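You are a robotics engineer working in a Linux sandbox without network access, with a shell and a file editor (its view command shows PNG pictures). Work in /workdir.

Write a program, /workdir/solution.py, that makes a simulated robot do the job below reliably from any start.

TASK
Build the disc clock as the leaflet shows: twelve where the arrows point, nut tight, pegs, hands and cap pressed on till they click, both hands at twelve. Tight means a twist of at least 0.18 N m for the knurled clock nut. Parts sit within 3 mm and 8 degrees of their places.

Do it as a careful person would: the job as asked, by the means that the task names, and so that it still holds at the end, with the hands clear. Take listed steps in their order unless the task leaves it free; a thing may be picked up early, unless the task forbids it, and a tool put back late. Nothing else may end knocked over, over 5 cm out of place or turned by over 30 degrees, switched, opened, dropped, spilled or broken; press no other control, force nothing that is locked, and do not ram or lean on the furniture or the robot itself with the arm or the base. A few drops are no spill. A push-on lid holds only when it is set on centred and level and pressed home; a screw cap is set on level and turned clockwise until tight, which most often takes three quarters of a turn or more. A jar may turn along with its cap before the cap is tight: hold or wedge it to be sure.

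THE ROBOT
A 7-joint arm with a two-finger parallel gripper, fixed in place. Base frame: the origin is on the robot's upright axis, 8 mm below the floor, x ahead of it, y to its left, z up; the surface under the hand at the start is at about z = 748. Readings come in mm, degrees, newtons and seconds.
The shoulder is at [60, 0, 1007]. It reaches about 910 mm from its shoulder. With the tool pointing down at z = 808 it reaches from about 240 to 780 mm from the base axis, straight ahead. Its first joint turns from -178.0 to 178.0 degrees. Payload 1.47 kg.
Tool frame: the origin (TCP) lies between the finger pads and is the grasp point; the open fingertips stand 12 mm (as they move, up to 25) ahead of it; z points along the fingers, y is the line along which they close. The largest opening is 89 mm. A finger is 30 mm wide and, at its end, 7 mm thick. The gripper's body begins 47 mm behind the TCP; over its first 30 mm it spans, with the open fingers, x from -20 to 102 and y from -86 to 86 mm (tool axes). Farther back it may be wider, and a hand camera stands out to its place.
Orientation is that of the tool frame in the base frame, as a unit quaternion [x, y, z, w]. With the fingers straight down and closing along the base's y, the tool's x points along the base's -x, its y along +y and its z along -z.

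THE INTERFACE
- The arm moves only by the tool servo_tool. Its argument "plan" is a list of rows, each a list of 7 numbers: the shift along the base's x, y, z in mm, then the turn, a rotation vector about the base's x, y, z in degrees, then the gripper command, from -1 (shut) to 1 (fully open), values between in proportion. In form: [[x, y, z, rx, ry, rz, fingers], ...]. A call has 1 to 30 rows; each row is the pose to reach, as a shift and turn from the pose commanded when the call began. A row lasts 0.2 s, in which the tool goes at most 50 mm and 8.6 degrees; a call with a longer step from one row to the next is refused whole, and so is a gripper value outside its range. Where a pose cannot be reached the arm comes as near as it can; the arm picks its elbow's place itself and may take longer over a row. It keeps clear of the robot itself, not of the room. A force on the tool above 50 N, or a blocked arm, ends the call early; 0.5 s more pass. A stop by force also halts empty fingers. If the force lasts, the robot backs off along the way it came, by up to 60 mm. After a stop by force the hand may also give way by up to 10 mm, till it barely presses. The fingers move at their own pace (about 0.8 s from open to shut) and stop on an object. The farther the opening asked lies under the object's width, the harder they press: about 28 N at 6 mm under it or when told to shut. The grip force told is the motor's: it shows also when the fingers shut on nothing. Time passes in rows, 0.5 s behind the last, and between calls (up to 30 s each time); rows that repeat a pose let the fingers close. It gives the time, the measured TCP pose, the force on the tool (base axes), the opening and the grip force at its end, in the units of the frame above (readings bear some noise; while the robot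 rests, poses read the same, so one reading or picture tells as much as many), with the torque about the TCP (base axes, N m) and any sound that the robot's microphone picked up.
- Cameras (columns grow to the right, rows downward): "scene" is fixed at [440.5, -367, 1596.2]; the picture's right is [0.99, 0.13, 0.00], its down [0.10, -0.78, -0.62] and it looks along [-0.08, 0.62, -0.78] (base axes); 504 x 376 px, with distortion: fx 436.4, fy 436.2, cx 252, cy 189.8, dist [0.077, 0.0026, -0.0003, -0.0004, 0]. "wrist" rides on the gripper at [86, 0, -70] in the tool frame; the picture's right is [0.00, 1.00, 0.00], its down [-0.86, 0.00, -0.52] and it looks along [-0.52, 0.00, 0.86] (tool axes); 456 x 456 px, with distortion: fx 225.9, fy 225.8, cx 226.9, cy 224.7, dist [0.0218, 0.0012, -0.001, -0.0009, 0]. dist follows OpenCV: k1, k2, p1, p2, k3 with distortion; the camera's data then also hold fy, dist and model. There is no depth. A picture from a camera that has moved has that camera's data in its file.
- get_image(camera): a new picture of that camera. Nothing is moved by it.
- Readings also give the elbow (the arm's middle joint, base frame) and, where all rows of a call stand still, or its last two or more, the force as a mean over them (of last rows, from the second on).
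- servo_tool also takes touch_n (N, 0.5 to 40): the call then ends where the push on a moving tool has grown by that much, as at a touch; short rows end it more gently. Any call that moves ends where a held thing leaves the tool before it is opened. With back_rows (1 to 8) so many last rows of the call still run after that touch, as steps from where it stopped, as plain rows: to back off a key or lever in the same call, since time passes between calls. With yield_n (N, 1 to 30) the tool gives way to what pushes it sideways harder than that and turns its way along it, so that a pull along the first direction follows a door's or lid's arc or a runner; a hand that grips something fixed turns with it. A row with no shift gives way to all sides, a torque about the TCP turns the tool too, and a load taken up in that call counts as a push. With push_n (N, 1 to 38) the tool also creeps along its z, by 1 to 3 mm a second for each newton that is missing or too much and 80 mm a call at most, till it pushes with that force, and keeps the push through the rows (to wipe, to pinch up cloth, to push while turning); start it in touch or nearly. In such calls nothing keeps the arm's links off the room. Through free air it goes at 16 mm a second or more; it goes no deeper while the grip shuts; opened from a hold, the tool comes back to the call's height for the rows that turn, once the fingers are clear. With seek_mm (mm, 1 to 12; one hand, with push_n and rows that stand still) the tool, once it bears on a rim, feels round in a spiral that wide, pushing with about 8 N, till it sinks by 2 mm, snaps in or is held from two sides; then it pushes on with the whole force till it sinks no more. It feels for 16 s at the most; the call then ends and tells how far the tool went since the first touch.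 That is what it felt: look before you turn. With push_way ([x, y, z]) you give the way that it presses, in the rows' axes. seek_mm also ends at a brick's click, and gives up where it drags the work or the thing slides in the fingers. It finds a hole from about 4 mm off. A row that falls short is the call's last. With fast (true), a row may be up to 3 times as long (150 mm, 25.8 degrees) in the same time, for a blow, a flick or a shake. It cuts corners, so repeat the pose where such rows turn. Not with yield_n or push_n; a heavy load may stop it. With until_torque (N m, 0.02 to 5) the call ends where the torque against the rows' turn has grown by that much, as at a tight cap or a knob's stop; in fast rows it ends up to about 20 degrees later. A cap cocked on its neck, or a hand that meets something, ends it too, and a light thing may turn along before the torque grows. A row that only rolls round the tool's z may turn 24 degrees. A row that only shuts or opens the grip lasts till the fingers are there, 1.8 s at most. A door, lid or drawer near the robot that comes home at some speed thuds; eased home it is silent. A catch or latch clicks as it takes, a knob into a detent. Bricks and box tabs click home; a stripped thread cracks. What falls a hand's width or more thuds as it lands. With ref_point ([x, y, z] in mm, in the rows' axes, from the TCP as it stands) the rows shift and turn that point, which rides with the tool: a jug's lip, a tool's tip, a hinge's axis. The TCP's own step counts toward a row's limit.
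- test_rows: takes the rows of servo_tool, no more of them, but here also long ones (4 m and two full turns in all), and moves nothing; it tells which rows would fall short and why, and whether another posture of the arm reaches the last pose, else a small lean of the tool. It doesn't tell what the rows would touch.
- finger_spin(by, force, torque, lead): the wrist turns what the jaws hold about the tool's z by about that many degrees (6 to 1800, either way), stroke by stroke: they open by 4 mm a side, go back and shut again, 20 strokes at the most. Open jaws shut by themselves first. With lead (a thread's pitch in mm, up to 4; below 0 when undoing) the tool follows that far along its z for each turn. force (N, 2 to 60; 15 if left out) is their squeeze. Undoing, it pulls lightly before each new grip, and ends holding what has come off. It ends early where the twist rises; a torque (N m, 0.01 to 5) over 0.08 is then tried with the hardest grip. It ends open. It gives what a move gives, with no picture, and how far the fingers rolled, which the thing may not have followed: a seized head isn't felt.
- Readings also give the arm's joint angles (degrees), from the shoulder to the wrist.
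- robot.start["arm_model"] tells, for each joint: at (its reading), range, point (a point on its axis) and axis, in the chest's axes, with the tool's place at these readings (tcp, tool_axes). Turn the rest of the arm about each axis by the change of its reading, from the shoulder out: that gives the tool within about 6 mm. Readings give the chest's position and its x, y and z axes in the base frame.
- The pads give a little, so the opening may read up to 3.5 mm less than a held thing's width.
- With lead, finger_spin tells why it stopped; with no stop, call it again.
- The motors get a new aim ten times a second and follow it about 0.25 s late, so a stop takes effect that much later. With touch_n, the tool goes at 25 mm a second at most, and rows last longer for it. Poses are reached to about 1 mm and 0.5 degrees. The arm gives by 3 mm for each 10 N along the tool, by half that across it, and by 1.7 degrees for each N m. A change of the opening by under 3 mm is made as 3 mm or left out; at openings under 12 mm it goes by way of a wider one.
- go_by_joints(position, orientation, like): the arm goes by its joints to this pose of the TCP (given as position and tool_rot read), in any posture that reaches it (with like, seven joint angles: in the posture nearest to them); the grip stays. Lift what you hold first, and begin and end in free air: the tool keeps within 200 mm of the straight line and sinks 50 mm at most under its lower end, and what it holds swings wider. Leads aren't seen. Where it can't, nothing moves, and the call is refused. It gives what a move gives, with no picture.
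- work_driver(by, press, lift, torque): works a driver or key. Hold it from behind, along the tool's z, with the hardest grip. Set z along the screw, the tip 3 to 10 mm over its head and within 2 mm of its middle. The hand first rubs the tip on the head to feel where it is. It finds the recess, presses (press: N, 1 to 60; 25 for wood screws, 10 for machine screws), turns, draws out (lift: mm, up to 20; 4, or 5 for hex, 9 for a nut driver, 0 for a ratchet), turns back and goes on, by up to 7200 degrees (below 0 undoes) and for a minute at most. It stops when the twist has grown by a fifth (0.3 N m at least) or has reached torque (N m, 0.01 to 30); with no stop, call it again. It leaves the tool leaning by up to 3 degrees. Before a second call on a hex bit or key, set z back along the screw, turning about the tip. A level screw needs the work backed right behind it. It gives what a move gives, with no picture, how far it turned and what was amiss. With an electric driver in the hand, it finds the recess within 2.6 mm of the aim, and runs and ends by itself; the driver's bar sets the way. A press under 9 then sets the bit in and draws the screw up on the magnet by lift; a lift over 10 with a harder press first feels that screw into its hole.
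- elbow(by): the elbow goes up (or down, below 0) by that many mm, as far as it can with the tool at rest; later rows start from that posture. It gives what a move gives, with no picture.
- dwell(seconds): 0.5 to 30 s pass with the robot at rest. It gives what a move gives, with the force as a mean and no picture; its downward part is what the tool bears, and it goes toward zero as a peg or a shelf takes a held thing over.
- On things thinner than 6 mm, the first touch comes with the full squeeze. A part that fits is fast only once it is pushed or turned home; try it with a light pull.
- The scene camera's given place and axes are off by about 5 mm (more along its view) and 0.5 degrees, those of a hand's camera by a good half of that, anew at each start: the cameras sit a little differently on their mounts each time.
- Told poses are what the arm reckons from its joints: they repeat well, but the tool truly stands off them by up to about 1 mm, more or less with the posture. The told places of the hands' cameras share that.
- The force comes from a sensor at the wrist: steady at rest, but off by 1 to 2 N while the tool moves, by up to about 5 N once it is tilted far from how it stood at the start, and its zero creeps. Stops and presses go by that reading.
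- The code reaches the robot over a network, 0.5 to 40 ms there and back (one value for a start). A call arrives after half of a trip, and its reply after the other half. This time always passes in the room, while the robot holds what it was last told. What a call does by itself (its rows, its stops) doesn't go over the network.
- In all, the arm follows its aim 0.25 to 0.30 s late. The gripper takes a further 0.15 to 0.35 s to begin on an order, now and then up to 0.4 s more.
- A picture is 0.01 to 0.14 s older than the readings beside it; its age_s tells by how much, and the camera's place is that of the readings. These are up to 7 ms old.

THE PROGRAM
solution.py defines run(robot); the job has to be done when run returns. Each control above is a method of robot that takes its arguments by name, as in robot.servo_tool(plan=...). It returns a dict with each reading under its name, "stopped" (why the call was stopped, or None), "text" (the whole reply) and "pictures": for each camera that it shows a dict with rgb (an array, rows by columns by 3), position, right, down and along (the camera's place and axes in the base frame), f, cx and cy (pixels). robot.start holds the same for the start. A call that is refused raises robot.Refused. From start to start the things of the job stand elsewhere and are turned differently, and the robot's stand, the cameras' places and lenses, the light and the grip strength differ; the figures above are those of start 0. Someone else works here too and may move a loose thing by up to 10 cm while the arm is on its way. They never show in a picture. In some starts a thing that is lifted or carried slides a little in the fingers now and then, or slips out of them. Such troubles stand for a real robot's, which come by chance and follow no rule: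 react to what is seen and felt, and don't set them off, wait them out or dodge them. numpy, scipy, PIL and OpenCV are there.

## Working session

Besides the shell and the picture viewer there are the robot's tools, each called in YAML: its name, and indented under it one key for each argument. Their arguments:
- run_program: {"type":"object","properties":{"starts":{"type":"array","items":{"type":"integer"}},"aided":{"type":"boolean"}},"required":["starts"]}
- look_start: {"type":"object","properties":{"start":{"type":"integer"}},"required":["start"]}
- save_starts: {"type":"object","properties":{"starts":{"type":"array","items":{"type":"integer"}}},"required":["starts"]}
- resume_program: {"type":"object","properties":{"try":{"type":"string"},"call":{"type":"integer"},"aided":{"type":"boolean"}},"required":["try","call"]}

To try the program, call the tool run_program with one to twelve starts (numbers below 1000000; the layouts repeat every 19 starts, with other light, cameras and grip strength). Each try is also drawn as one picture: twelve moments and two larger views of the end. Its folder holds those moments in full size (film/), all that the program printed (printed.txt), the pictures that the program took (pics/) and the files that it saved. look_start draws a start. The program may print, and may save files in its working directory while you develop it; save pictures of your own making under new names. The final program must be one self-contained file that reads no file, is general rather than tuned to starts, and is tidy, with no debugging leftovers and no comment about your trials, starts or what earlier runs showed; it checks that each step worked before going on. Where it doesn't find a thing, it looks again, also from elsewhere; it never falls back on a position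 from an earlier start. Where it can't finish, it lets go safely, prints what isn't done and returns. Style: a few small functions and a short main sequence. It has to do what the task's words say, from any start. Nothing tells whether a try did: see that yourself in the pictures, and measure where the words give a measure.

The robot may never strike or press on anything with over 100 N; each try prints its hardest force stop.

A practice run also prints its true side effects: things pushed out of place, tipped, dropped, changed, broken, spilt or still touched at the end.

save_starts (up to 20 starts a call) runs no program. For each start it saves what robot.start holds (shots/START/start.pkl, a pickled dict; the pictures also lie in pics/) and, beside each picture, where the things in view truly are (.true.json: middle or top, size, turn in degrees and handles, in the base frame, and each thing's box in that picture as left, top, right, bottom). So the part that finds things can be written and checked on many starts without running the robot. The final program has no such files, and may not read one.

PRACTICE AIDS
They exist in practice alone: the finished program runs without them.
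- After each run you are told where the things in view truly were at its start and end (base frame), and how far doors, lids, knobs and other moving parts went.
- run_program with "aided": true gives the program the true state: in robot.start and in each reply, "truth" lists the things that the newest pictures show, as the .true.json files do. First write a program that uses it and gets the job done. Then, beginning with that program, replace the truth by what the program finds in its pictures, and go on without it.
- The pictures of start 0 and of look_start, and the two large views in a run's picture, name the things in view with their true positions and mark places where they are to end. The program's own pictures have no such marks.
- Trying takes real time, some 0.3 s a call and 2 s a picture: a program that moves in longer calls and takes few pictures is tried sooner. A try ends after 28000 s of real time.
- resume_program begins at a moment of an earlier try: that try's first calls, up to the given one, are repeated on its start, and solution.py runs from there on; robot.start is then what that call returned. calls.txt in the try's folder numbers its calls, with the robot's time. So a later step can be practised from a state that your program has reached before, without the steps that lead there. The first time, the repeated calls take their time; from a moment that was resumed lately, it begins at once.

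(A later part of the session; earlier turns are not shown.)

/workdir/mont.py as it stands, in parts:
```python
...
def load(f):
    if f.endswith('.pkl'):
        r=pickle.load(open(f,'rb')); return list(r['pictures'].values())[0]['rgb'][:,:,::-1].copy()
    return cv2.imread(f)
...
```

run_program:
  starts: [192,193,194,195,196,197,198,199]

```text
start 192: the program ran to its end; ended at 1730 s after 1050 calls; force stops 0; side effects: none; picture: runs/062_start192/film.png
truly, at the start (base frame, mm): clock face middle [407.0, 263.0, 769.0], turned -88.0 degrees; brown centre disc middle [542.0, -167.0, 754.0], turned -88.0 degrees; small brown peg middle [329.0, -127.0, 744.0], turned 136.0 degrees; small brown peg middle [302.0, -217.0, 752.0], turned -88.0 degrees; small brown peg middle [239.0, -244.0, 744.0], turned 131.0 degrees; small brown peg middle [254.0, -319.0, 744.0], turned -153.0 degrees; small brown peg middle [350.0, -165.0, 752.0], turned -88.0 degrees; small brown peg middle [352.0, -215.0, 752.0], turned -88.0 degrees; small brown peg middle [354.0, -265.0, 752.0], turned -88.0 degrees; small brown peg middle [356.0, -315.0, 752.0], turned -88.0 degrees; large red peg middle [289.0, -24.0, 746.0], turned 40.0 degrees; large red peg middle [402.0, -213.0, 752.0], turned -88.0 degrees; large red peg middle [451.0, -278.0, 746.0], turned 53.0 degrees; large red peg middle [406.0, -313.0, 752.0], turned -88.0 degrees; knurled clock nut middle [476.0, -179.0, 754.0], turned -89.0 degrees; short blue hour hand middle [508.0, -259.0, 754.0], turned -88.0 degrees
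truly, at the end (base frame, mm): clock face middle [417.0, 9.0, 775.0], turned -89.0 degrees; brown centre disc middle [417.0, 8.0, 785.0], turned -75.0 degrees; small brown peg middle [490.0, -31.0, 785.0], turned -76.0 degrees; small brown peg middle [346.0, -35.0, 785.0], turned -47.0 degrees; small brown peg middle [461.0, -62.0, 785.0], turned 91.0 degrees; small brown peg middle [488.0, 52.0, 785.0], turned -64.0 degrees; small brown peg middle [378.0, -64.0, 785.0], turned -73.0 degrees; small brown peg middle [457.0, 81.0, 785.0], turned -43.0 degrees; small brown peg middle [344.0, 48.0, 785.0], turned -35.0 degrees; small brown peg middle [374.0, 79.0, 785.0], turned -30.0 degrees; large red peg middle [500.0, 11.0, 785.0], turned 37.0 degrees; large red peg middle [419.0, -74.0, 785.0], turned -67.0 degrees; large red peg middle [334.0, 6.0, 785.0], turned 52.0 degrees; large red peg middle [415.0, 91.0, 785.0], turned -18.0 degrees; knurled clock nut middle [417.0, 8.0, 792.0], turned -36.0 degrees; short blue hour hand middle [437.0, 9.0, 802.0], turned -87.0 degrees

start 193: the program ran to its end; ended at 2019 s after 1232 calls; force stops 0; side effects: none; picture: runs/062_start193/film.png
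truly, at the start (base frame, mm): clock face middle [295.0, 503.0, 772.0], turned -39.0 degrees; brown centre disc middle [705.0, 317.0, 757.0], turned -39.0 degrees; small brown peg middle [409.0, 254.0, 747.0], turned -95.0 degrees; small brown peg middle [471.0, 139.0, 747.0], turned -162.0 degrees; small brown peg middle [621.0, 73.0, 754.0], turned -39.0 degrees; small brown peg middle [703.0, 17.0, 747.0], turned 28.0 degrees; small brown peg middle [440.0, 218.0, 747.0], turned -124.0 degrees; small brown peg middle [614.0, 143.0, 754.0], turned -39.0 degrees; small brown peg middle [653.0, 111.0, 754.0], turned -39.0 degrees; small brown peg middle [691.0, 79.0, 754.0], turned -39.0 degrees; large red peg middle [634.0, 243.0, 750.0], turned -42.0 degrees; large red peg middle [646.0, 182.0, 754.0], turned -39.0 degrees; large red peg middle [684.0, 150.0, 754.0], turned -39.0 degrees; large red peg middle [723.0, 118.0, 754.0], turned -39.0 degrees; knurled clock nut middle [665.0, 268.0, 758.0], turned -39.0 degrees; short blue hour hand middle [759.0, 237.0, 757.0], turned -45.0 degrees
truly, at the end (base frame, mm): clock face middle [492.0, 340.0, 778.0], turned -40.0 degrees; brown centre disc middle [492.0, 341.0, 788.0], turned -8.0 degrees; small brown peg middle [570.0, 369.0, 788.0], turned -27.0 degrees; small brown peg middle [506.0, 422.0, 788.0], turned -82.0 degrees; small brown peg middle [414.0, 312.0, 788.0], turned 6.0 degrees; small brown peg middle [520.0, 262.0, 788.0], turned -103.0 degrees; small brown peg middle [574.0, 326.0, 788.0], turned -61.0 degrees; small brown peg middle [463.0, 418.0, 788.0], turned -6.0 degrees; small brown peg middle [478.0, 259.0, 788.0], turned -25.0 degrees; small brown peg middle [410.0, 355.0, 788.0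], turned 11.0 degrees; large red peg middle [545.0, 404.0, 788.0], turned 4.0 degrees; large red peg middle [556.0, 287.0, 788.0], turned -21.0 degrees; large red peg middle [439.0, 277.0, 788.0], turned -143.0 degrees; large red peg middle [428.0, 394.0, 788.0], turned -6.0 degrees; knurled clock nut middle [492.0, 340.0, 795.0], turned -106.0 degrees; short blue hour hand middle [506.0, 355.0, 804.0], turned -42.0 degrees

start 194: the program ran to its end; ended at 1963 s after 1179 calls; force stops 0; side effects: none; picture: runs/062_start194/film.png
truly, at the start (base frame, mm): clock face middle [393.0, 254.0, 781.0], turned -89.0 degrees; brown centre disc middle [518.0, -183.0, 765.0], turned -90.0 degrees; small brown peg middle [260.0, -2.0, 755.0], turned -128.0 degrees; small brown peg middle [275.0, -223.0, 763.0], turned -89.0 degrees; small brown peg middle [240.0, -261.0, 755.0], turned 120.0 degrees; small brown peg middle [282.0, -383.0, 755.0], turned -176.0 degrees; small brown peg middle [361.0, -123.0, 755.0], turned -169.0 degrees; small brown peg middle [325.0, -222.0, 763.0], turned -89.0 degrees; small brown peg middle [325.0, -272.0, 763.0], turned -89.0 degrees; small brown peg middle [376.0, -425.0, 755.0], turned -125.0 degrees; large red peg middle [412.0, -110.0, 757.0], turned 108.0 degrees; large red peg middle [375.0, -222.0, 763.0], turned -89.0 degrees; large red peg middle [375.0, -272.0, 763.0], turned -89.0 degrees; large red peg middle [415.0, -405.0, 757.0], turned 24.0 degrees; knurled clock nut middle [451.0, -186.0, 766.0], turned -79.0 degrees; short blue hour hand middle [493.0, -274.0, 766.0], turned -100.0 degrees
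truly, at the end (base frame, mm): clock face middle [396.0, -1.0, 786.0], turned -90.0 degrees; brown centre disc middle [397.0, -2.0, 797.0], turned -81.0 degrees; small brown peg middle [468.0, -43.0, 796.0], turned 0.0 degrees; small brown peg middle [324.0, 40.0, 796.0], turned -35.0 degrees; small brown peg middle [438.0, -73.0, 797.0], turned -65.0 degrees; small brown peg middle [355.0, -73.0, 796.0], turned 96.0 degrees; small brown peg middle [468.0, 40.0, 796.0], turned 65.0 degrees; small brown peg middle [324.0, -43.0, 796.0], turned -52.0 degrees; small brown peg middle [354.0, 70.0, 797.0], turned -27.0 degrees; small brown peg middle [438.0, 71.0, 796.0], turned 104.0 degrees; large red peg middle [396.0, 82.0, 796.0], turned -167.0 degrees; large red peg middle [479.0, -1.0, 796.0], turned -60.0 degrees; large red peg middle [396.0, -84.0, 796.0], turned -62.0 degrees; large red peg middle [313.0, -1.0, 796.0], turned 85.0 degrees; knurled clock nut middle [396.0, -2.0, 804.0], turned -9.0 degrees; short blue hour hand middle [416.0, -1.0, 813.0], turned -89.0 degrees

start 195: the program ran to its end; ended at 1663 s after 1020 calls; force stops 0; side effects: none; picture: runs/062_start195/film.png
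truly, at the start (base frame, mm): clock face middle [239.0, 538.0, 776.0], turned -40.0 degrees; brown centre disc middle [649.0, 349.0, 760.0], turned -38.0 degrees; small brown peg middle [307.0, 260.0, 750.0], turned -168.0 degrees; small brown peg middle [525.0, 139.0, 758.0], turned -40.0 degrees; small brown peg middle [531.0, 87.0, 750.0], turned 160.0 degrees; small brown peg middle [602.0, 75.0, 758.0], turned -40.0 degrees; small brown peg middle [386.0, 245.0, 750.0], turned 37.0 degrees; small brown peg middle [556.0, 177.0, 758.0], turned -40.0 degrees; small brown peg middle [595.0, 145.0, 758.0], turned -40.0 degrees; small brown peg middle [633.0, 113.0, 758.0], turned -40.0 degrees; large red peg middle [576.0, 270.0, 752.0], turned 161.0 degrees; large red peg middle [588.0, 216.0, 758.0], turned -40.0 degrees; large red peg middle [627.0, 184.0, 758.0], turned -40.0 degrees; large red peg middle [665.0, 152.0, 758.0], turned -40.0 degrees; knurled clock nut middle [609.0, 303.0, 761.0], turned -43.0 degrees; short blue hour hand middle [697.0, 264.0, 761.0], turned -43.0 degrees
truly, at the end (base frame, mm): clock face middle [434.0, 374.0, 781.0], turned -40.0 degrees; brown centre disc middle [435.0, 374.0, 792.0], turned -16.0 degrees; small brown peg middle [516.0, 360.0, 792.0], turned -99.0 degrees; small brown peg middle [405.0, 452.0, 791.0], turned -6.0 degrees; small brown peg middle [448.0, 456.0, 791.0], turned -179.0 degrees; small brown peg middle [352.0, 388.0, 791.0], turned -2.0 degrees; small brown peg middle [512.0, 403.0, 792.0], turned -68.0 degrees; small brown peg middle [463.0, 296.0, 791.0], turned -23.0 degrees; small brown peg middle [420.0, 293.0, 791.0], turned -18.0 degrees; small brown peg middle [356.0, 346.0,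 791.0], turned -9.0 degrees; large red peg middle [487.0, 438.0, 791.0], turned 175.0 degrees; large red peg middle [498.0, 321.0, 791.0], turned -23.0 degrees; large red peg middle [381.0, 311.0, 791.0], turned -14.0 degrees; large red peg middle [370.0, 427.0, 792.0], turned -5.0 degrees; knurled clock nut middle [435.0, 375.0, 798.0], turned -41.0 degrees; short blue hour hand middle [447.0, 391.0, 808.0], turned -37.0 degrees

start 196: the program ran to its end; ended at 2099 s after 1249 calls; force stops 0; side effects: none; picture: runs/062_start196/film.png
truly, at the start (base frame, mm): clock face middle [121.0, 515.0, 764.0], turned -39.0 degrees; brown centre disc middle [533.0, 334.0, 748.0], turned -39.0 degrees; small brown peg middle [327.0, 183.0, 738.0], turned -85.0 degrees; small brown peg middle [393.0, 88.0, 738.0], turned -94.0 degrees; small brown peg middle [430.0, 56.0, 738.0], turned -159.0 degrees; small brown peg middle [506.0, 26.0, 738.0], turned -42.0 degrees; small brown peg middle [251.0, 232.0, 738.0], turned 101.0 degrees; small brown peg middle [444.0, 159.0, 746.0], turned -39.0 degrees; small brown peg middle [483.0, 128.0, 746.0], turned -39.0 degrees; small brown peg middle [573.0, 96.0, 738.0], turned -173.0 degrees; large red peg middle [422.0, 294.0, 740.0], turned 110.0 degrees; large red peg middle [475.0, 198.0, 746.0], turned -39.0 degrees; large red peg middle [528.0, 209.0, 740.0], turned -32.0 degrees; large red peg middle [633.0, 120.0, 740.0], turned -3.0 degrees; knurled clock nut middle [494.0, 285.0, 749.0], turned -39.0 degrees; short blue hour hand middle [587.0, 238.0, 744.0], turned -42.0 degrees
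truly, at the end (base frame, mm): clock face middle [320.0, 355.0, 769.0], turned -39.0 degrees; brown centre disc middle [320.0, 355.0, 780.0], turned -12.0 degrees; small brown peg middle [397.0, 385.0, 780.0], turned -3.0 degrees; small brown peg middle [333.0, 437.0, 780.0], turned -65.0 degrees; small brown peg middle [349.0, 278.0, 780.0], turned -144.0 degrees; small brown peg middle [307.0, 273.0, 780.0], turned -59.0 degrees; small brown peg middle [402.0, 342.0, 780.0], turned -38.0 degrees; small brown peg middle [242.0, 325.0, 780.0], turned -46.0 degrees; small brown peg middle [238.0, 368.0, 779.0], turned 15.0 degrees; small brown peg middle [290.0, 433.0, 780.0], turned 108.0 degrees; large red peg middle [268.0, 291.0, 780.0], turned 137.0 degrees; large red peg middle [372.0, 420.0, 780.0], turned -18.0 degrees; large red peg middle [384.0, 303.0, 780.0], turned -36.0 degrees; large red peg middle [255.0, 407.0, 780.0], turned 50.0 degrees; knurled clock nut middle [320.0, 355.0, 787.0], turned 11.0 degrees; short blue hour hand middle [332.0, 371.0, 796.0], turned -38.0 degrees

start 197: the program ran to its end; ended at 1908 s after 1154 calls; force stops 1, the hardest at 50 N; side effects: none; picture: runs/062_start197/film.png
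truly, at the start (base frame, mm): clock face middle [217.0, 533.0, 780.0], turned -43.0 degrees; brown centre disc middle [609.0, 327.0, 765.0], turned -41.0 degrees; small brown peg middle [367.0, 221.0, 755.0], turned -11.0 degrees; small brown peg middle [457.0, 86.0, 755.0], turned -59.0 degrees; small brown peg middle [515.0, 83.0, 763.0], turned -43.0 degrees; small brown peg middle [656.0, 22.0, 755.0], turned -97.0 degrees; small brown peg middle [476.0, 188.0, 763.0], turned -43.0 degrees; small brown peg middle [513.0, 154.0, 763.0], turned -43.0 degrees; small brown peg middle [550.0, 120.0, 763.0], turned -43.0 degrees; small brown peg middle [718.0, 122.0, 755.0], turned -84.0 degrees; large red peg middle [539.0, 244.0, 757.0], turned -90.0 degrees; large red peg middle [547.0, 190.0, 763.0], turned -43.0 degrees; large red peg middle [624.0, 175.0, 757.0], turned -140.0 degrees; large red peg middle [665.0, 149.0, 760.0], turned -150.0 degrees; knurled clock nut middle [572.0, 275.0, 766.0], turned -43.0 degrees; short blue hour hand middle [655.0, 232.0, 765.0], turned -43.0 degrees
truly, at the end (base frame, mm): clock face middle [404.0, 359.0, 786.0], turned -44.0 degrees; brown centre disc middle [403.0, 358.0, 796.0], turned 105.0 degrees; small brown peg middle [483.0, 381.0, 796.0], turned -76.0 degrees; small brown peg middle [484.0, 338.0, 796.0], turned -42.0 degrees; small brown peg middle [323.0, 379.0, 796.0], turned -8.0 degrees; small brown peg middle [426.0, 279.0, 796.0], turned -77.0 degrees; small brown peg middle [381.0, 438.0, 796.0], turned -17.0 degrees; small brown peg middle [383.0, 278.0, 796.0], turned -20.0 degrees; small brown peg middle [324.0, 336.0, 796.0], turned -7.0 degrees; small brown peg middle [424.0, 439.0,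 796.0], turned -72.0 degrees; large red peg middle [463.0, 301.0, 796.0], turned -103.0 degrees; large red peg middle [346.0, 299.0, 796.0], turned -14.0 degrees; large red peg middle [344.0, 416.0, 796.0], turned -129.0 degrees; large red peg middle [461.0, 418.0, 796.0], turned 138.0 degrees; knurled clock nut middle [403.0, 358.0, 803.0], turned -31.0 degrees; short blue hour hand middle [417.0, 373.0, 813.0], turned -43.0 degrees

start 198: the program ran to its end; ended at 1967 s after 1173 calls; force stops 0; side effects: none; picture: runs/062_start198/film.png
truly, at the start (base frame, mm): clock face middle [202.0, 519.0, 774.0], turned -44.0 degrees; brown centre disc middle [597.0, 303.0, 758.0], turned -44.0 degrees; small brown peg middle [378.0, 155.0, 748.0], turned -110.0 degrees; small brown peg middle [458.0, 101.0, 756.0], turned -44.0 degrees; small brown peg middle [431.0, 41.0, 748.0], turned -145.0 degrees; small brown peg middle [603.0, -14.0, 748.0], turned -66.0 degrees; small brown peg middle [328.0, 190.0, 748.0], turned 137.0 degrees; small brown peg middle [493.0, 137.0, 756.0], turned -44.0 degrees; small brown peg middle [529.0, 102.0, 756.0], turned -44.0 degrees; small brown peg middle [605.0, 56.0, 748.0], turned 93.0 degrees; large red peg middle [426.0, 248.0, 750.0], turned 180.0 degrees; large red peg middle [528.0, 173.0, 756.0], turned -44.0 degrees; large red peg middle [592.0, 160.0, 750.0], turned -16.0 degrees; large red peg middle [672.0, 93.0, 750.0], turned -178.0 degrees; knurled clock nut middle [553.0, 258.0, 759.0], turned -44.0 degrees; short blue hour hand middle [645.0, 207.0, 754.0], turned -46.0 degrees
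truly, at the end (base frame, mm): clock face middle [387.0, 343.0, 779.0], turned -43.0 degrees; brown centre disc middle [387.0, 342.0, 790.0], turned -28.0 degrees; small brown peg middle [467.0, 324.0, 789.0], turned -48.0 degrees; small brown peg middle [307.0, 319.0, 790.0], turned -4.0 degrees; small brown peg middle [406.0, 424.0, 789.0], turned -56.0 degrees; small brown peg middle [363.0, 422.0, 789.0], turned -60.0 degrees; small brown peg middle [466.0, 367.0, 789.0], turned -26.0 degrees; small brown peg middle [367.0, 262.0, 789.0], turned -16.0 degrees; small brown peg middle [306.0, 362.0, 790.0], turned -6.0 degrees; small brown peg middle [410.0, 263.0, 790.0], turned -73.0 degrees; large red peg middle [326.0, 400.0, 789.0], turned -73.0 degrees; large red peg middle [443.0, 403.0, 789.0], turned -13.0 degrees; large red peg middle [447.0, 286.0, 789.0], turned -24.0 degrees; large red peg middle [330.0, 282.0, 790.0], turned -149.0 degrees; knurled clock nut middle [386.0, 343.0, 797.0], turned -39.0 degrees; short blue hour hand middle [400.0, 357.0, 806.0], turned -43.0 degrees

start 199: the program ran to its end; ended at 1974 s after 1213 calls; force stops 0; side effects: none; picture: runs/062_start199/film.png
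truly, at the start (base frame, mm): clock face middle [248.0, 496.0, 768.0], turned -46.0 degrees; brown centre disc middle [632.0, 261.0, 752.0], turned -46.0 degrees; small brown peg middle [342.0, 216.0, 742.0], turned -140.0 degrees; small brown peg middle [421.0, 34.0, 742.0], turned -89.0 degrees; small brown peg middle [519.0, 29.0, 750.0], turned -46.0 degrees; small brown peg middle [514.0, -26.0, 742.0], turned -178.0 degrees; small brown peg middle [482.0, 206.0, 742.0], turned 13.0 degrees; small brown peg middle [521.0, 100.0, 750.0], turned -46.0 degrees; small brown peg middle [555.0, 64.0, 750.0], turned -46.0 degrees; small brown peg middle [692.0, 66.0, 742.0], turned 87.0 degrees; large red peg middle [553.0, 294.0, 744.0], turned -123.0 degrees; large red peg middle [557.0, 135.0, 750.0], turned -46.0 degrees; large red peg middle [592.0, 98.0, 750.0], turned -46.0 degrees; large red peg middle [626.0, 62.0, 750.0], turned -46.0 degrees; knurled clock nut middle [592.0, 215.0, 753.0], turned -17.0 degrees; short blue hour hand middle [668.0, 169.0, 753.0], turned -46.0 degrees
truly, at the end (base frame, mm): clock face middle [423.0, 311.0, 773.0], turned -47.0 degrees; brown centre disc middle [424.0, 311.0, 784.0], turned -38.0 degrees; small brown peg middle [405.0, 392.0, 783.0], turned -46.0 degrees; small brown peg middle [504.0, 330.0, 783.0], turned -91.0 degrees; small brown peg middle [344.0, 335.0, 783.0], turned -1.0 degrees; small brown peg middle [448.0, 391.0, 784.0], turned -69.0 degrees; small brown peg middle [442.0, 230.0, 783.0], turned -119.0 degrees; small brown peg middle [399.0, 232.0, 783.0], turned -30.0 degrees; small brown peg middle [343.0, 292.0, 783.0], turned 0.0 degrees; small brown peg middle [503.0, 287.0, 783.0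], turned -94.0 degrees; large red peg middle [484.0, 368.0, 784.0], turned -78.0 degrees; large red peg middle [480.0, 251.0, 784.0], turned -31.0 degrees; large red peg middle [363.0, 255.0, 783.0], turned -21.0 degrees; large red peg middle [367.0, 372.0, 783.0], turned 5.0 degrees; knurled clock nut middle [424.0, 312.0, 791.0], turned 91.0 degrees; short blue hour hand middle [438.0, 326.0, 800.0], turned -47.0 degrees
```

```bash
cd /workdir; python t_fin.py 062; cat > t_resc.py <<'E'
# count repeated table scans in runs, from the pictures' camera places
import sys,glob,json,os,numpy as np
for d in sorted(sum((glob.glob(f'runs/{a}*') for a in sys.argv[1:]),[])):
    F=sorted(glob.glob(d+'/pics/*_wrist.json'),key=lambda f:int(os.path.basename(f).split('_')[0]))[1:]
    C=[json.load(open(f)) for f in F]; P=np.array([c['position'] for c in C]); A=np.array([c['along'] for c in C])
    calls=[l.split() for l in open(d+'/calls.txt')]; G=[int(l[0]) for l in calls if l[-1]=='get_image']
    hits=[i for i in range(len(P)-5) if np.ptp(P[i:i+6,2])<75 and np.linalg.norm(np.diff(P[i:i+6,:2],axis=0),axis=1).min()>120 and P[i:i+6,2].min()>P[:,2].min()+60 and i>10]
    hits=[i for i in hits if i-1 not in hits]
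    print(d[5:],len(G)==len(P),[(G[i],os.path.basename(F[i]).split('_')[0],''.join(l[-1][0] if l[-1]!='get_image' else 'I' for l in calls if l[0].isdigit() and G[i-2]<=int(l[0])<=G[i])) for i in hits])
E
python t_resc.py 059 060 061 062
```

```text
062_start192 minute hand off twelve [5.6, 3.8, 0.9] printed ''
062_start193 minute hand off twelve [1.1, 0.9, -2.1] printed ''
062_start194 minute hand off twelve [3.5, 0.6, -2.2] printed ''
062_start195 minute hand off twelve [-4.2, -1.4, 1.2] printed ''
062_start196 minute hand off twelve [3.1, -0.0, -2.8] printed ''
062_start197 minute hand off twelve [-2.4, 1.0, 3.4] printed ''
062_start198 minute hand off twelve [1.0, 0.3, -0.7] printed ''
062_start199 minute hand off twelve [-3.0, -0.2, 2.8] printed ''
059_start169 True [(25, '030', 'IgIgI'), (138, '165', 'IgIsgsssggggI'), (400, '443', 'IgIsgsssggggggggsssssgsI'), (473, '519', 'IgIsgsssggggggggggsssssgsI'), (527, '575', 'IgIggI'), (568, '617', 'IgsIsgsssgggggggggggsssssgsI')]
059_start170 True [(26, '030', 'IgIgI'), (301, '341', 'IgIsgsssgggssgI'), (358, '401', 'IgIsgsssggggggggsssssgsI'), (446, '492', 'IgIssgsssggggggggsssssgsI'), (567, '617', 'IgIssgsssgggggsssssgsI'), (665, '718', 'IgIsgsssggggggggsssssgsI'), (736, '791', 'IgIsgsssgggggggsssssgsI'), (809, '865', 'IgIsgsssgggggggsssssgsI'), (899, '957', 'IsgIsgsssggggggggsssssgsI'), (1073, '1134', 'IgIsgsssggggggggsI'), (1187, '1251', 'IgIsgsssggggggI'), (1245, '1310', 'IgIsgsssgggggI')]
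059_start171 True [(26, '031', 'IgIgI'), (204, '238', 'IgIsgsssgggsssssgsI'), (435, '480', 'IsgIsgsssgggggsssssgsI'), (527, '575', 'IgIsgsssggggggggsssssgsI'), (617, '667', 'IgsIsgsssggggggggsssssgsI'), (691, '743', 'IgIsgsssggggggggsssssgsI'), (766, '820', 'IgsIsgsssgggggggggsssssgsI'), (929, '986', 'IgIsgsssgggggggsI'), (1015, '1074', 'IgIsgsssggggggI')]
059_start172 True [(24, '029', 'IgIgI'), (186, '218', 'IgIsgsssggggI'), (396, '441', 'IsgIsgsssgggggssgI'), (431, '477', 'IgsIsgssssgggsssssgsI'), (532, '582', 'IsgIsgsssgggggggggggggsssssgsI'), (615, '667', 'IgIsgsssgggggggggggggggsssssgsI'), (690, '744', 'IgIsgsssggggggggggsssssgsI'), (767, '823', 'IgsIsgsssggggggggggsssssgsI'), (992, '1052', 'IgIsgsssgggggggsI'), (1045, '1106', 'IgIsgsssgggggI'), (1098, '1160', 'IgIsgsssggggggI')]
059_start173 True [(24, '029', 'IgIgI'), (202, '238', 'IgIgI'), (433, '480', 'IgsIssgsssggggggsssssgsI'), (503, '553', 'IgIsgsssggggggsssssgsI'), (593, '645', 'IgIsgsssggggggggsssssgsI')]
059_start174 True [(25, '029', 'IgIgI'), (165, '194', 'IgIsgsssggggI'), (229, '265', 'IgIsgsssgggggsssssgsI'), (466, '512', 'IsgIsgsssggggggsssgI'), (505, '552', 'IgsIssgssssgggggsssssgsI'), (600, '650', 'IgIsgsssgggggggsssssgsI'), (673, '725', 'IgIsgsssgggggggsssssgsI'), (772, '827', 'IgIssgsssgggggggsssssgsI'), (989, '1048', 'IgIsgsssggggggggsI'), (1161, '1223', 'IgIsgsssggggggsssssgsI')]
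059_start175 True [(24, '029', 'IgIgI'), (182, '215', 'IgIsgsssggggI'), (394, '440', 'IgIssgsssggggggggggI'), (473, '522', 'IgIsgssssggggsssssgsI'), (562, '614', 'IgIsgsssgggggggggsssssgsI'), (633, '687', 'IgIsgsssggggggggsssssgsI'), (712, '768', 'IgIsgsssggggggggsssssgsI'), (784, '842', 'IgsIsgsssggggggggsssssgsI'), (1083, '1146', 'IgIgI'), (1123, '1187', 'IgIgI')]
060_start176 True [(25, '029', 'IgIgI'), (141, '167', 'IgIsgsssggggI'), (437, '482', 'IgIsgsssgggggggsssssgsI'), (512, '560', 'IgsIsgsssgggggggsssssgsI'), (590, '640', 'IgIsgsssggggggggsssssgsI'), (977, '1036', 'IgIgI'), (1008, '1067', 'IgIgI')]
060_start177 True [(26, '030', 'IgIgI'), (68, '082', 'IgIggI'), (223, '254', 'IgIsgsssggggsI'), (286, '324', 'IgIssgssssggsssssgsI'), (446, '490', 'IgIgI'), (586, '635', 'IgIssgsssgggsssssgsI'), (653, '704', 'IgIsgsssgggggsssssgsI'), (744, '797', 'IgIsgsssggggggggsssssgsI'), (838, '893', 'IgIsgsssggggggggsssssgsI'), (909, '965', 'IgIsgsssggggggggsssssgsI'), (998, '1056', 'IgIsgsssggggggggsssssgsI'), (1186, '1247', 'IgIsgsssggggggggI'), (1237, '1299', 'IgIsgsssggggggI'), (1287, '1350', 'IgIsgsssgggggI')]
060_start178 True [(26, '031', 'IgIgI'), (214, '248', 'IgIsgsssgggggggsssssgI'), (468, '514', 'IgIgI'), (574, '623', 'IgIsgsssgggggggsssssgsI'), (674, '726', 'IsgIssgssssgggggsssssgsI'), (747, '800', 'IgIsgsssgggggggsssssgsI'), (821, '876', 'IgIsgsssggggggggsssssgsI'), (1113, '1173', 'IgIsgsssggggggggI')]
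060_start179 True [(25, '029', 'IgIgI'), (242, '276', 'IsgIsgsssggggI'), (521, '570', 'IgsIssgsssgggggsssssgsI'), (593, '644', 'IgIsgsssgggggggsssssgsI'), (665, '718', 'IgIsgsssggggggggsssssgsI'), (832, '889', 'IgIsgsssggggggggsssssgsI'), (995, '1055', 'IgIsgsssgggggggsI'), (1072, '1133', 'IgIsgsssggggggggI'), (1170, '1233', 'IgIsgsssgggggI')]
060_start180 True [(25, '029', 'IgIgI'), (73, '088', 'IgIgI'), (544, '591', 'IgIsgsssggggggsssssgsI'), (617, '667', 'IgIsgsssggggggggsssssgsI'), (688, '739', 'IgIsgsssgggggggsssssgsI'), (788, '842', 'IgIsgsssggggggggsssssgsI'), (859, '914', 'IgIssgsssgggggggsssssgsI'), (1023, '1081', 'IgIsgsssgggggggsI')]
060_start181 True [(24, '029', 'IgIgI'), (423, '467', 'IgIsgssssgggggggsssssgsI'), (493, '540', 'IgIsgsssgggggggsssssgsI'), (567, '616', 'IgIsgsssgggggggggggsssssgsI'), (637, '688', 'IgIsgsssgggggggsssssgsI'), (709, '762', 'IgIsgsssggggggggsssssgsI'), (951, '1009', 'IgsIsgsssggggggggI'), (1004, '1063', 'IgIsgsssggggggI')]
060_start182 True [(24, '028', 'IgIgI'), (212, '246', 'IgIsgsssggggggggI'), (501, '550', 'IgIsgsssgggggsssssgsI'), (600, '652', 'IgIsgsssgggggsssssgsI'), (694, '749', 'IgIsgsssgggsssssgsI'), (770, '826', 'IgIsgsssgggggggggggggsssssgsI'), (998, '1059', 'IgIsgsssgggggggsI'), (1079, '1141', 'IgsIssgsssggggggggI'), (1129, '1192', 'IgIsgsssggggggI'), (1178, '1242', 'IgIsgsssgggggI')]
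060_start183 True [(24, '028', 'IgIgI'), (429, '480', 'IgsIggsssI'), (559, '642', 'IsgsIssgssssggggsssssgsI'), (640, '725', 'IgIsgsssgggggggggggggggsssssgsI'), (711, '798', 'IgIssgssssggggggggsssssgsI'), (923, '1014', 'IgIsgsssgggggggsI'), (1008, '1101', 'IgIsgsssggggggI')]
061_start184 True [(26, '031', 'IgIgI'), (433, '478', 'IgIsgsssgggggggggsssssgsI'), (526, '574', 'IgIsgsssggggggggggsssssgsI'), (598, '648', 'IgIsgsssggggggggsssssgsI'), (672, '724', 'IgIsgsssggggggggggsssssgsI'), (727, '780', 'IgIsgsssgggggsssssgsI'), (1059, '1119', 'IgIgI'), (1175, '1237', 'IgIsgsssgggggI')]
061_start185 True [(24, '028', 'IgIgI'), (233, '269', 'IgIsgsssggggsssssgsI'), (499, '547', 'IsgIsgssssggggsssssgsI'), (574, '624', 'IgsIssgssssgggggggsssssgsI'), (687, '740', 'IgIsgsssggggggggggggggggsssssgsI'), (761, '816', 'IgIsgsssggggggggggsssssgsI'), (841, '897', 'IgIsgsssgggggggggggggggsssssgsI'), (1200, '1262', 'IgIsgsssgggggI')]
061_start186 True [(24, '029', 'IgIgI'), (140, '167', 'IgIsgsssgssgI'), (173, '203', 'IgIsgsssggggI'), (468, '513', 'IgIssgsssggggggggsssssgsI'), (542, '590', 'IgIsgsssggggggggsssssgsI'), (616, '666', 'IgIsgsssggggggggsssssgsI'), (956, '1013', 'IgIsgsssggggggggI')]
061_start187 True [(25, '029', 'IgIgI'), (250, '286', 'IgIsgsssggggsssssgsI'), (471, '516', 'IgIsgsssgggggggsssssgsI'), (558, '606', 'IgIsgsssggggggsssssgsI')]
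061_start188 True [(25, '030', 'IgIgI'), (404, '448', 'IgIsgsssgggggggggsssssgsI'), (482, '529', 'IgIsgsssggggggggggsssssgsI'), (560, '609', 'IgIsgsssgggggggggggggsssssgsI'), (634, '686', 'IgIssgsssgggggggggggsssssgsI'), (996, '1055', 'IgIsgsssggggggI')]
061_start189 True [(25, '029', 'IgIgI'), (140, '167', 'IgIsgsssggggI'), (233, '269', 'IgIsgsssgggggggggsssssgsI'), (323, '363', 'IgIsgsssggggggsssssgI'), (410, '454', 'IgIsgsssgggggggsssssgsI'), (516, '564', 'IgIgI'), (578, '628', 'IgIsgsssggggggggsssssgsI'), (676, '728', 'IgIssgsssgggggggggsssssgsI'), (744, '798', 'IgIsgsssgggggggsssssgsI'), (818, '874', 'IgIsgsssgggggggggsssssgsI'), (907, '964', 'IgIssgsssggggggggsssssgsI'), (1222, '1285', 'IgIsgsssggggggggI')]
061_start190 True [(26, '030', 'IgIgI'), (207, '241', 'IgIsgsssgggggggsssssgsI'), (427, '471', 'IgsIssgsssgggggsssssgsI'), (530, '578', 'IgIsgsssggggggggsssssgsI'), (620, '670', 'IgIsgsssggggggggsssssgsI'), (693, '745', 'IgIsgsssgggggggggsssssgsI'), (766, '820', 'IgIsgsssggggggggsssssgsI'), (931, '988', 'IgIsgsssgggggggsI'), (1008, '1066', 'IgIsgsssggggggggI'), (1060, '1119', 'IgIsgsssggggggI'), (1109, '1169', 'IgIsgsssgggggI')]
061_start191 True [(24, '028', 'IgIgI'), (284, '324', 'IgIsgsssgssgI'), (340, '383', 'IgIsgssssgggggsssssgsI'), (612, '664', 'IgIsgsssgggggggsssssgsI'), (692, '746', 'IgIsgsssggggggggggggggsssssgsI'), (765, '821', 'IgIsgsssgggggggggggsssssgsI'), (982, '1042', 'IgIsgsssgggggggsI'), (1082, '1144', 'IgIgI'), (1108, '1170', 'IgIgI'), (1139, '1201', 'IgIgI')]
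062_start192 True [(24, '029', 'IgIgI'), (160, '190', 'IgIsgsssgggggggI'), (429, '475', 'IgIsgsssggggsssssgsI'), (510, '559', 'IgIsgsssggggggggsssssgsI'), (599, '651', 'IgIsgsssggggggggsssssgsI'), (971, '1031', 'IgIsgsssggggggI')]
062_start193 True [(26, '030', 'IgIgI'), (190, '222', 'IgIsgsssggggsI'), (254, '293', 'IgIsgsssgggggsssssgsI'), (363, '407', 'IgIsgsssggssgI'), (396, '441', 'IgIsgsssgggggsssssgI'), (548, '599', 'IgsIsgsssgggggggsssssgsI'), (620, '673', 'IgsIssgssssgggggsssssgsI'), (690, '745', 'IgIsgsssggggggsssssgsI'), (797, '854', 'IgsIssgsssggggggggsssssgsI'), (1166, '1230', 'IgIsgsssggggggsssssgsI')]
062_start194 True [(24, '028', 'IgIgI'), (60, '072', 'IgIssgsssgsssgI'), (428, '473', 'IgIsgsssggggggggggI'), (513, '561', 'IgIsgssssgggggggggsssssgsI'), (604, '655', 'IgIsgsssggggggggsssssgsI'), (676, '729', 'IgIsgsssggggggggsssssgsI'), (750, '805', 'IgIsgsssggggggggsssssgsI'), (822, '878', 'IgIssgsssggggggggsssssgsI')]
062_start195 True [(26, '031', 'IgIgI'), (143, '170', 'IgIsgsssggggI'), (435, '480', 'IgIsgsssgggggggsssssgsI'), (511, '558', 'IgsIsgsssgggggggggsssssgsI'), (581, '631', 'IgIsgsssgggggggggsssssgsI')]
062_start196 True [(26, '030', 'IgIgI'), (164, '193', 'IgIsgsssggggI'), (431, '476', 'IgIssgsssggggsssssgsI'), (503, '550', 'IgIssgsssgggggsssssgsI'), (594, '644', 'IgIsgsssggggggggsssssgsI'), (688, '741', 'IgIsgsssggggggggsssssgsI'), (771, '825', 'IgIsgsssgggggggggggsssssgsI'), (859, '915', 'IgIsgsssggggggggsssssgsI'), (919, '977', 'IgIsgsssggssgI'), (958, '1016', 'IsgsIssgssssggggggsssssgsI'), (1147, '1208', 'IgIsgsssggggggI'), (1224, '1287', 'IgIsgssssssssssssgI')]
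062_start197 True [(26, '031', 'IgIgI'), (230, '266', 'IgIsgsssgggggsssssgsI'), (505, '553', 'IgIsgsssggggggggsssssgsI'), (596, '647', 'IgIsgsssgggggggsssssgsI'), (669, '721', 'IgIsgsssgggggggsssssgsI'), (753, '807', 'IgIsgsssggggggggsssssgsI'), (964, '1022', 'IgIsgsssgggggggsI'), (1019, '1078', 'IgIsgsssggggggI')]
062_start198 True [(27, '032', 'IgIgI'), (168, '197', 'IgIsgsssggggI'), (447, '492', 'IsgIsgsssggggsssssgsI'), (543, '591', 'IsgsIssgsssgggggsssssgsI'), (614, '664', 'IgIsgsssgggggggsssssgsI'), (686, '738', 'IgIsgsssgggggggsssssgsI'), (760, '814', 'IgIsgsssgggggggsssssgsI'), (935, '992', 'IgIsgsssgggggggsI'), (1142, '1203', 'IgIsgsssgggggI')]
062_start199 True [(25, '029', 'IgIgI'), (193, '225', 'IgIsgsssssgI'), (513, '563', 'IgIsgsssgggggggsssssgsI'), (583, '635', 'IgIsgsssgggggggsssssgsI'), (681, '735', 'IgsIsgsssggggggsssssgsI'), (753, '809', 'IgIsgsssggggggggsssssgsI'), (833, '891', 'IgIsgsssgggggggsssssgsI'), (1003, '1064', 'IgIsgsssgggggggsI'), (1111, '1174', 'IgIsgsssggggggI'), (1188, '1252', 'IgIsgssssssssssssgI')]
```

View /workdir/v/a.png

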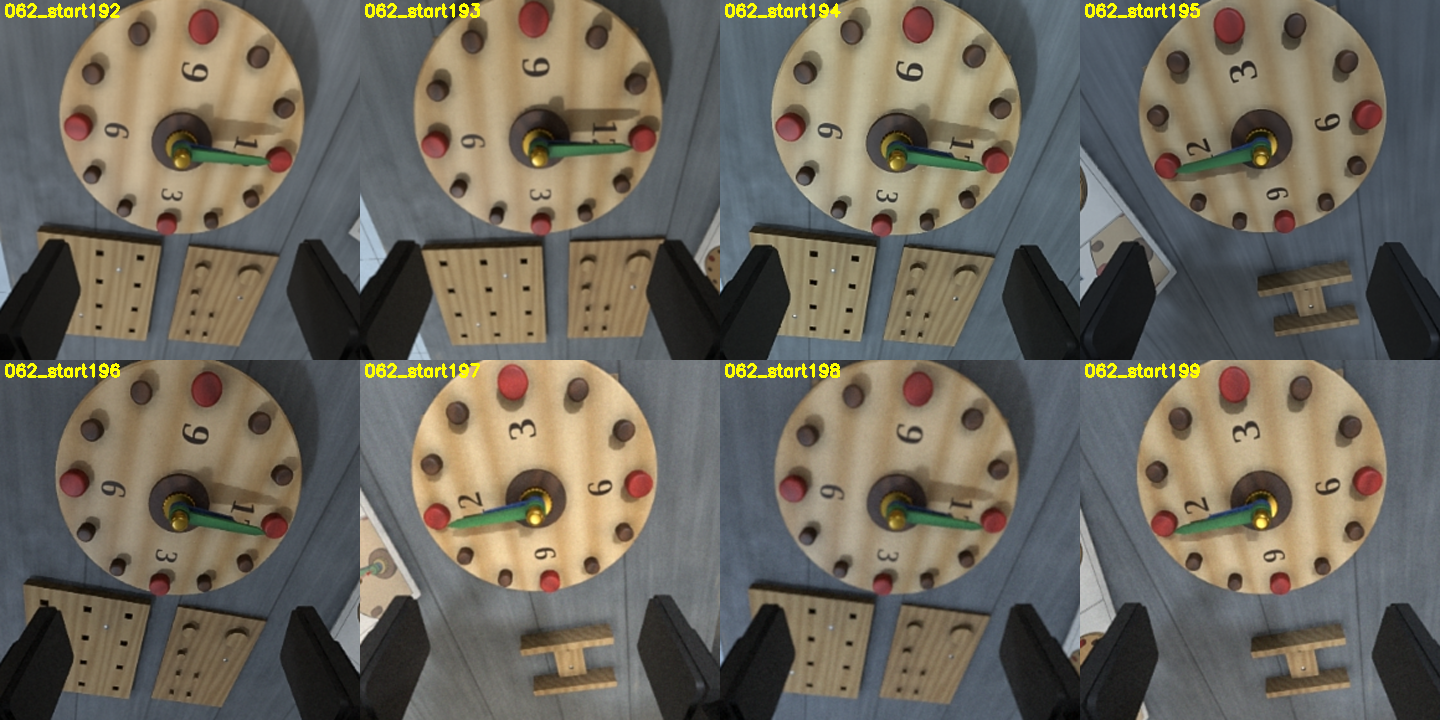

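```bash
cd /workdir && python - <<'E'
s=open('t_resc.py').read()
s=s.replace("    hits=[i for i in hits if i-1 not in hits]\n","""    j=next(i for i in range(12,22) if abs(np.linalg.norm(P[i,:2]-P[i+4,:2])-380)<70 and abs(np.linalg.norm(P[i+1,:2]-P[i+5,:2])-380)<70 and A[i:i+6,2].max()<-.9)
    hits=[i for i in range(j+6,len(P)-5) if (np.linalg.norm(P[i:i+6,:2]-P[j:j+6,:2],axis=1)<25).sum()>=4]
""")
open('t_resc.py','w').write(s)
E
python t_resc.py 059_start17 060 061 062; cmp solution.py runs/061_start184/solution.py && cmp solution.py runs/062_start199/solution.py && echo same
```

```text
sameTraceback (most recent call last):
  File "/workdir/t_resc.py", line 8, in <module>
    j=next(i for i in range(12,22) if abs(np.linalg.norm(P[i,:2]-P[i+4,:2])-380)<70 and abs(np.linalg.norm(P[i+1,:2]-P[i+5,:2])-380)<70 and A[i:i+6,2].max()<-.9)
StopIteration
```

```bash
cd /workdir && python - <<'E'
import glob,json,os,numpy as np
for d in sorted(sum((glob.glob(f'runs/{a}*') for a in ('059_start17','060','061','062')),[])):
    F=sorted(glob.glob(d+'/pics/*_wrist.json'),key=lambda f:int(os.path.basename(f).split('_')[0]))[1:]
    C=[json.load(open(f)) for f in F]; P=np.array([c['position'] for c in C])
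    a=np.radians(31.1-15); T=P+230*np.array([np.cos(a)*np.array(c['along'])-np.sin(a)*np.array(c['down']) for c in C])
    calls=[l.split() for l in open(d+'/calls.txt') if l.split() and l.split()[0].isdigit()]; G=[int(l[0]) for l in calls if l[-1]=='get_image']
    def ok(i):
        D=np.linalg.norm(T[i:i+4,None,:2]-T[i:i+4,:2],axis=2); return abs(D[0,1]-180)<12 and abs(D[0,2]-190)<12 and abs(D[1,2]-262)<15
    H=[i for i in range(len(P)-4) if ok(i)]; H=[i for i in H if not any(0<i-k<6 for k in H)]
    print(d[5:],[(G[i],''.join(l[-1][0] if l[-1]!='get_image' else 'I' for l in calls if G[i-3]<=int(l[0])<=G[i])) for i in H if i>22], 'first',[G[i] for i in H if i<=22])
E
```

```text
059_start170 [(301, 'IgIgIsgsssgggssgI')] first [36]
059_start171 [] first [36]
059_start172 [(400, 'IsgsssgggggssgIgIgI')] first [34]
059_start173 [] first [32]
059_start174 [(466, 'IgIsgIsgsssggggggsssgI')] first [35]
059_start175 [] first [32]
060_start176 [] first [35]
060_start177 [] first [36]
060_start178 [] first [36]
060_start179 [] first [35]
060_start180 [] first [35]
060_start181 [] first [32]
060_start182 [] first [32]
060_start183 [] first [32]
061_start184 [] first [36]
061_start185 [] first [34]
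061_start186 [(140, 'IgIgIsgsssgssgI')] first [32]
061_start187 [] first [35]
061_start188 [] first [33]
061_start189 [(516, 'IgIgIgI')] first [35]
061_start190 [] first [36]
061_start191 [(284, 'IgIgIsgsssgssgI')] first [34]
062_start192 [] first [32]
062_start193 [(363, 'IgIgIsgsssggssgI')] first [36]
062_start194 [(60, 'IgIgIssgsssgsssgI')] first [32]
062_start195 [] first [36]
062_start196 [(919, 'IgIgIsgsssggssgI')] first [36]
062_start197 [] first [36]
062_start198 [] first [37]
062_start199 [(193, 'IgIgIsgsssssgI')] first [35]
```

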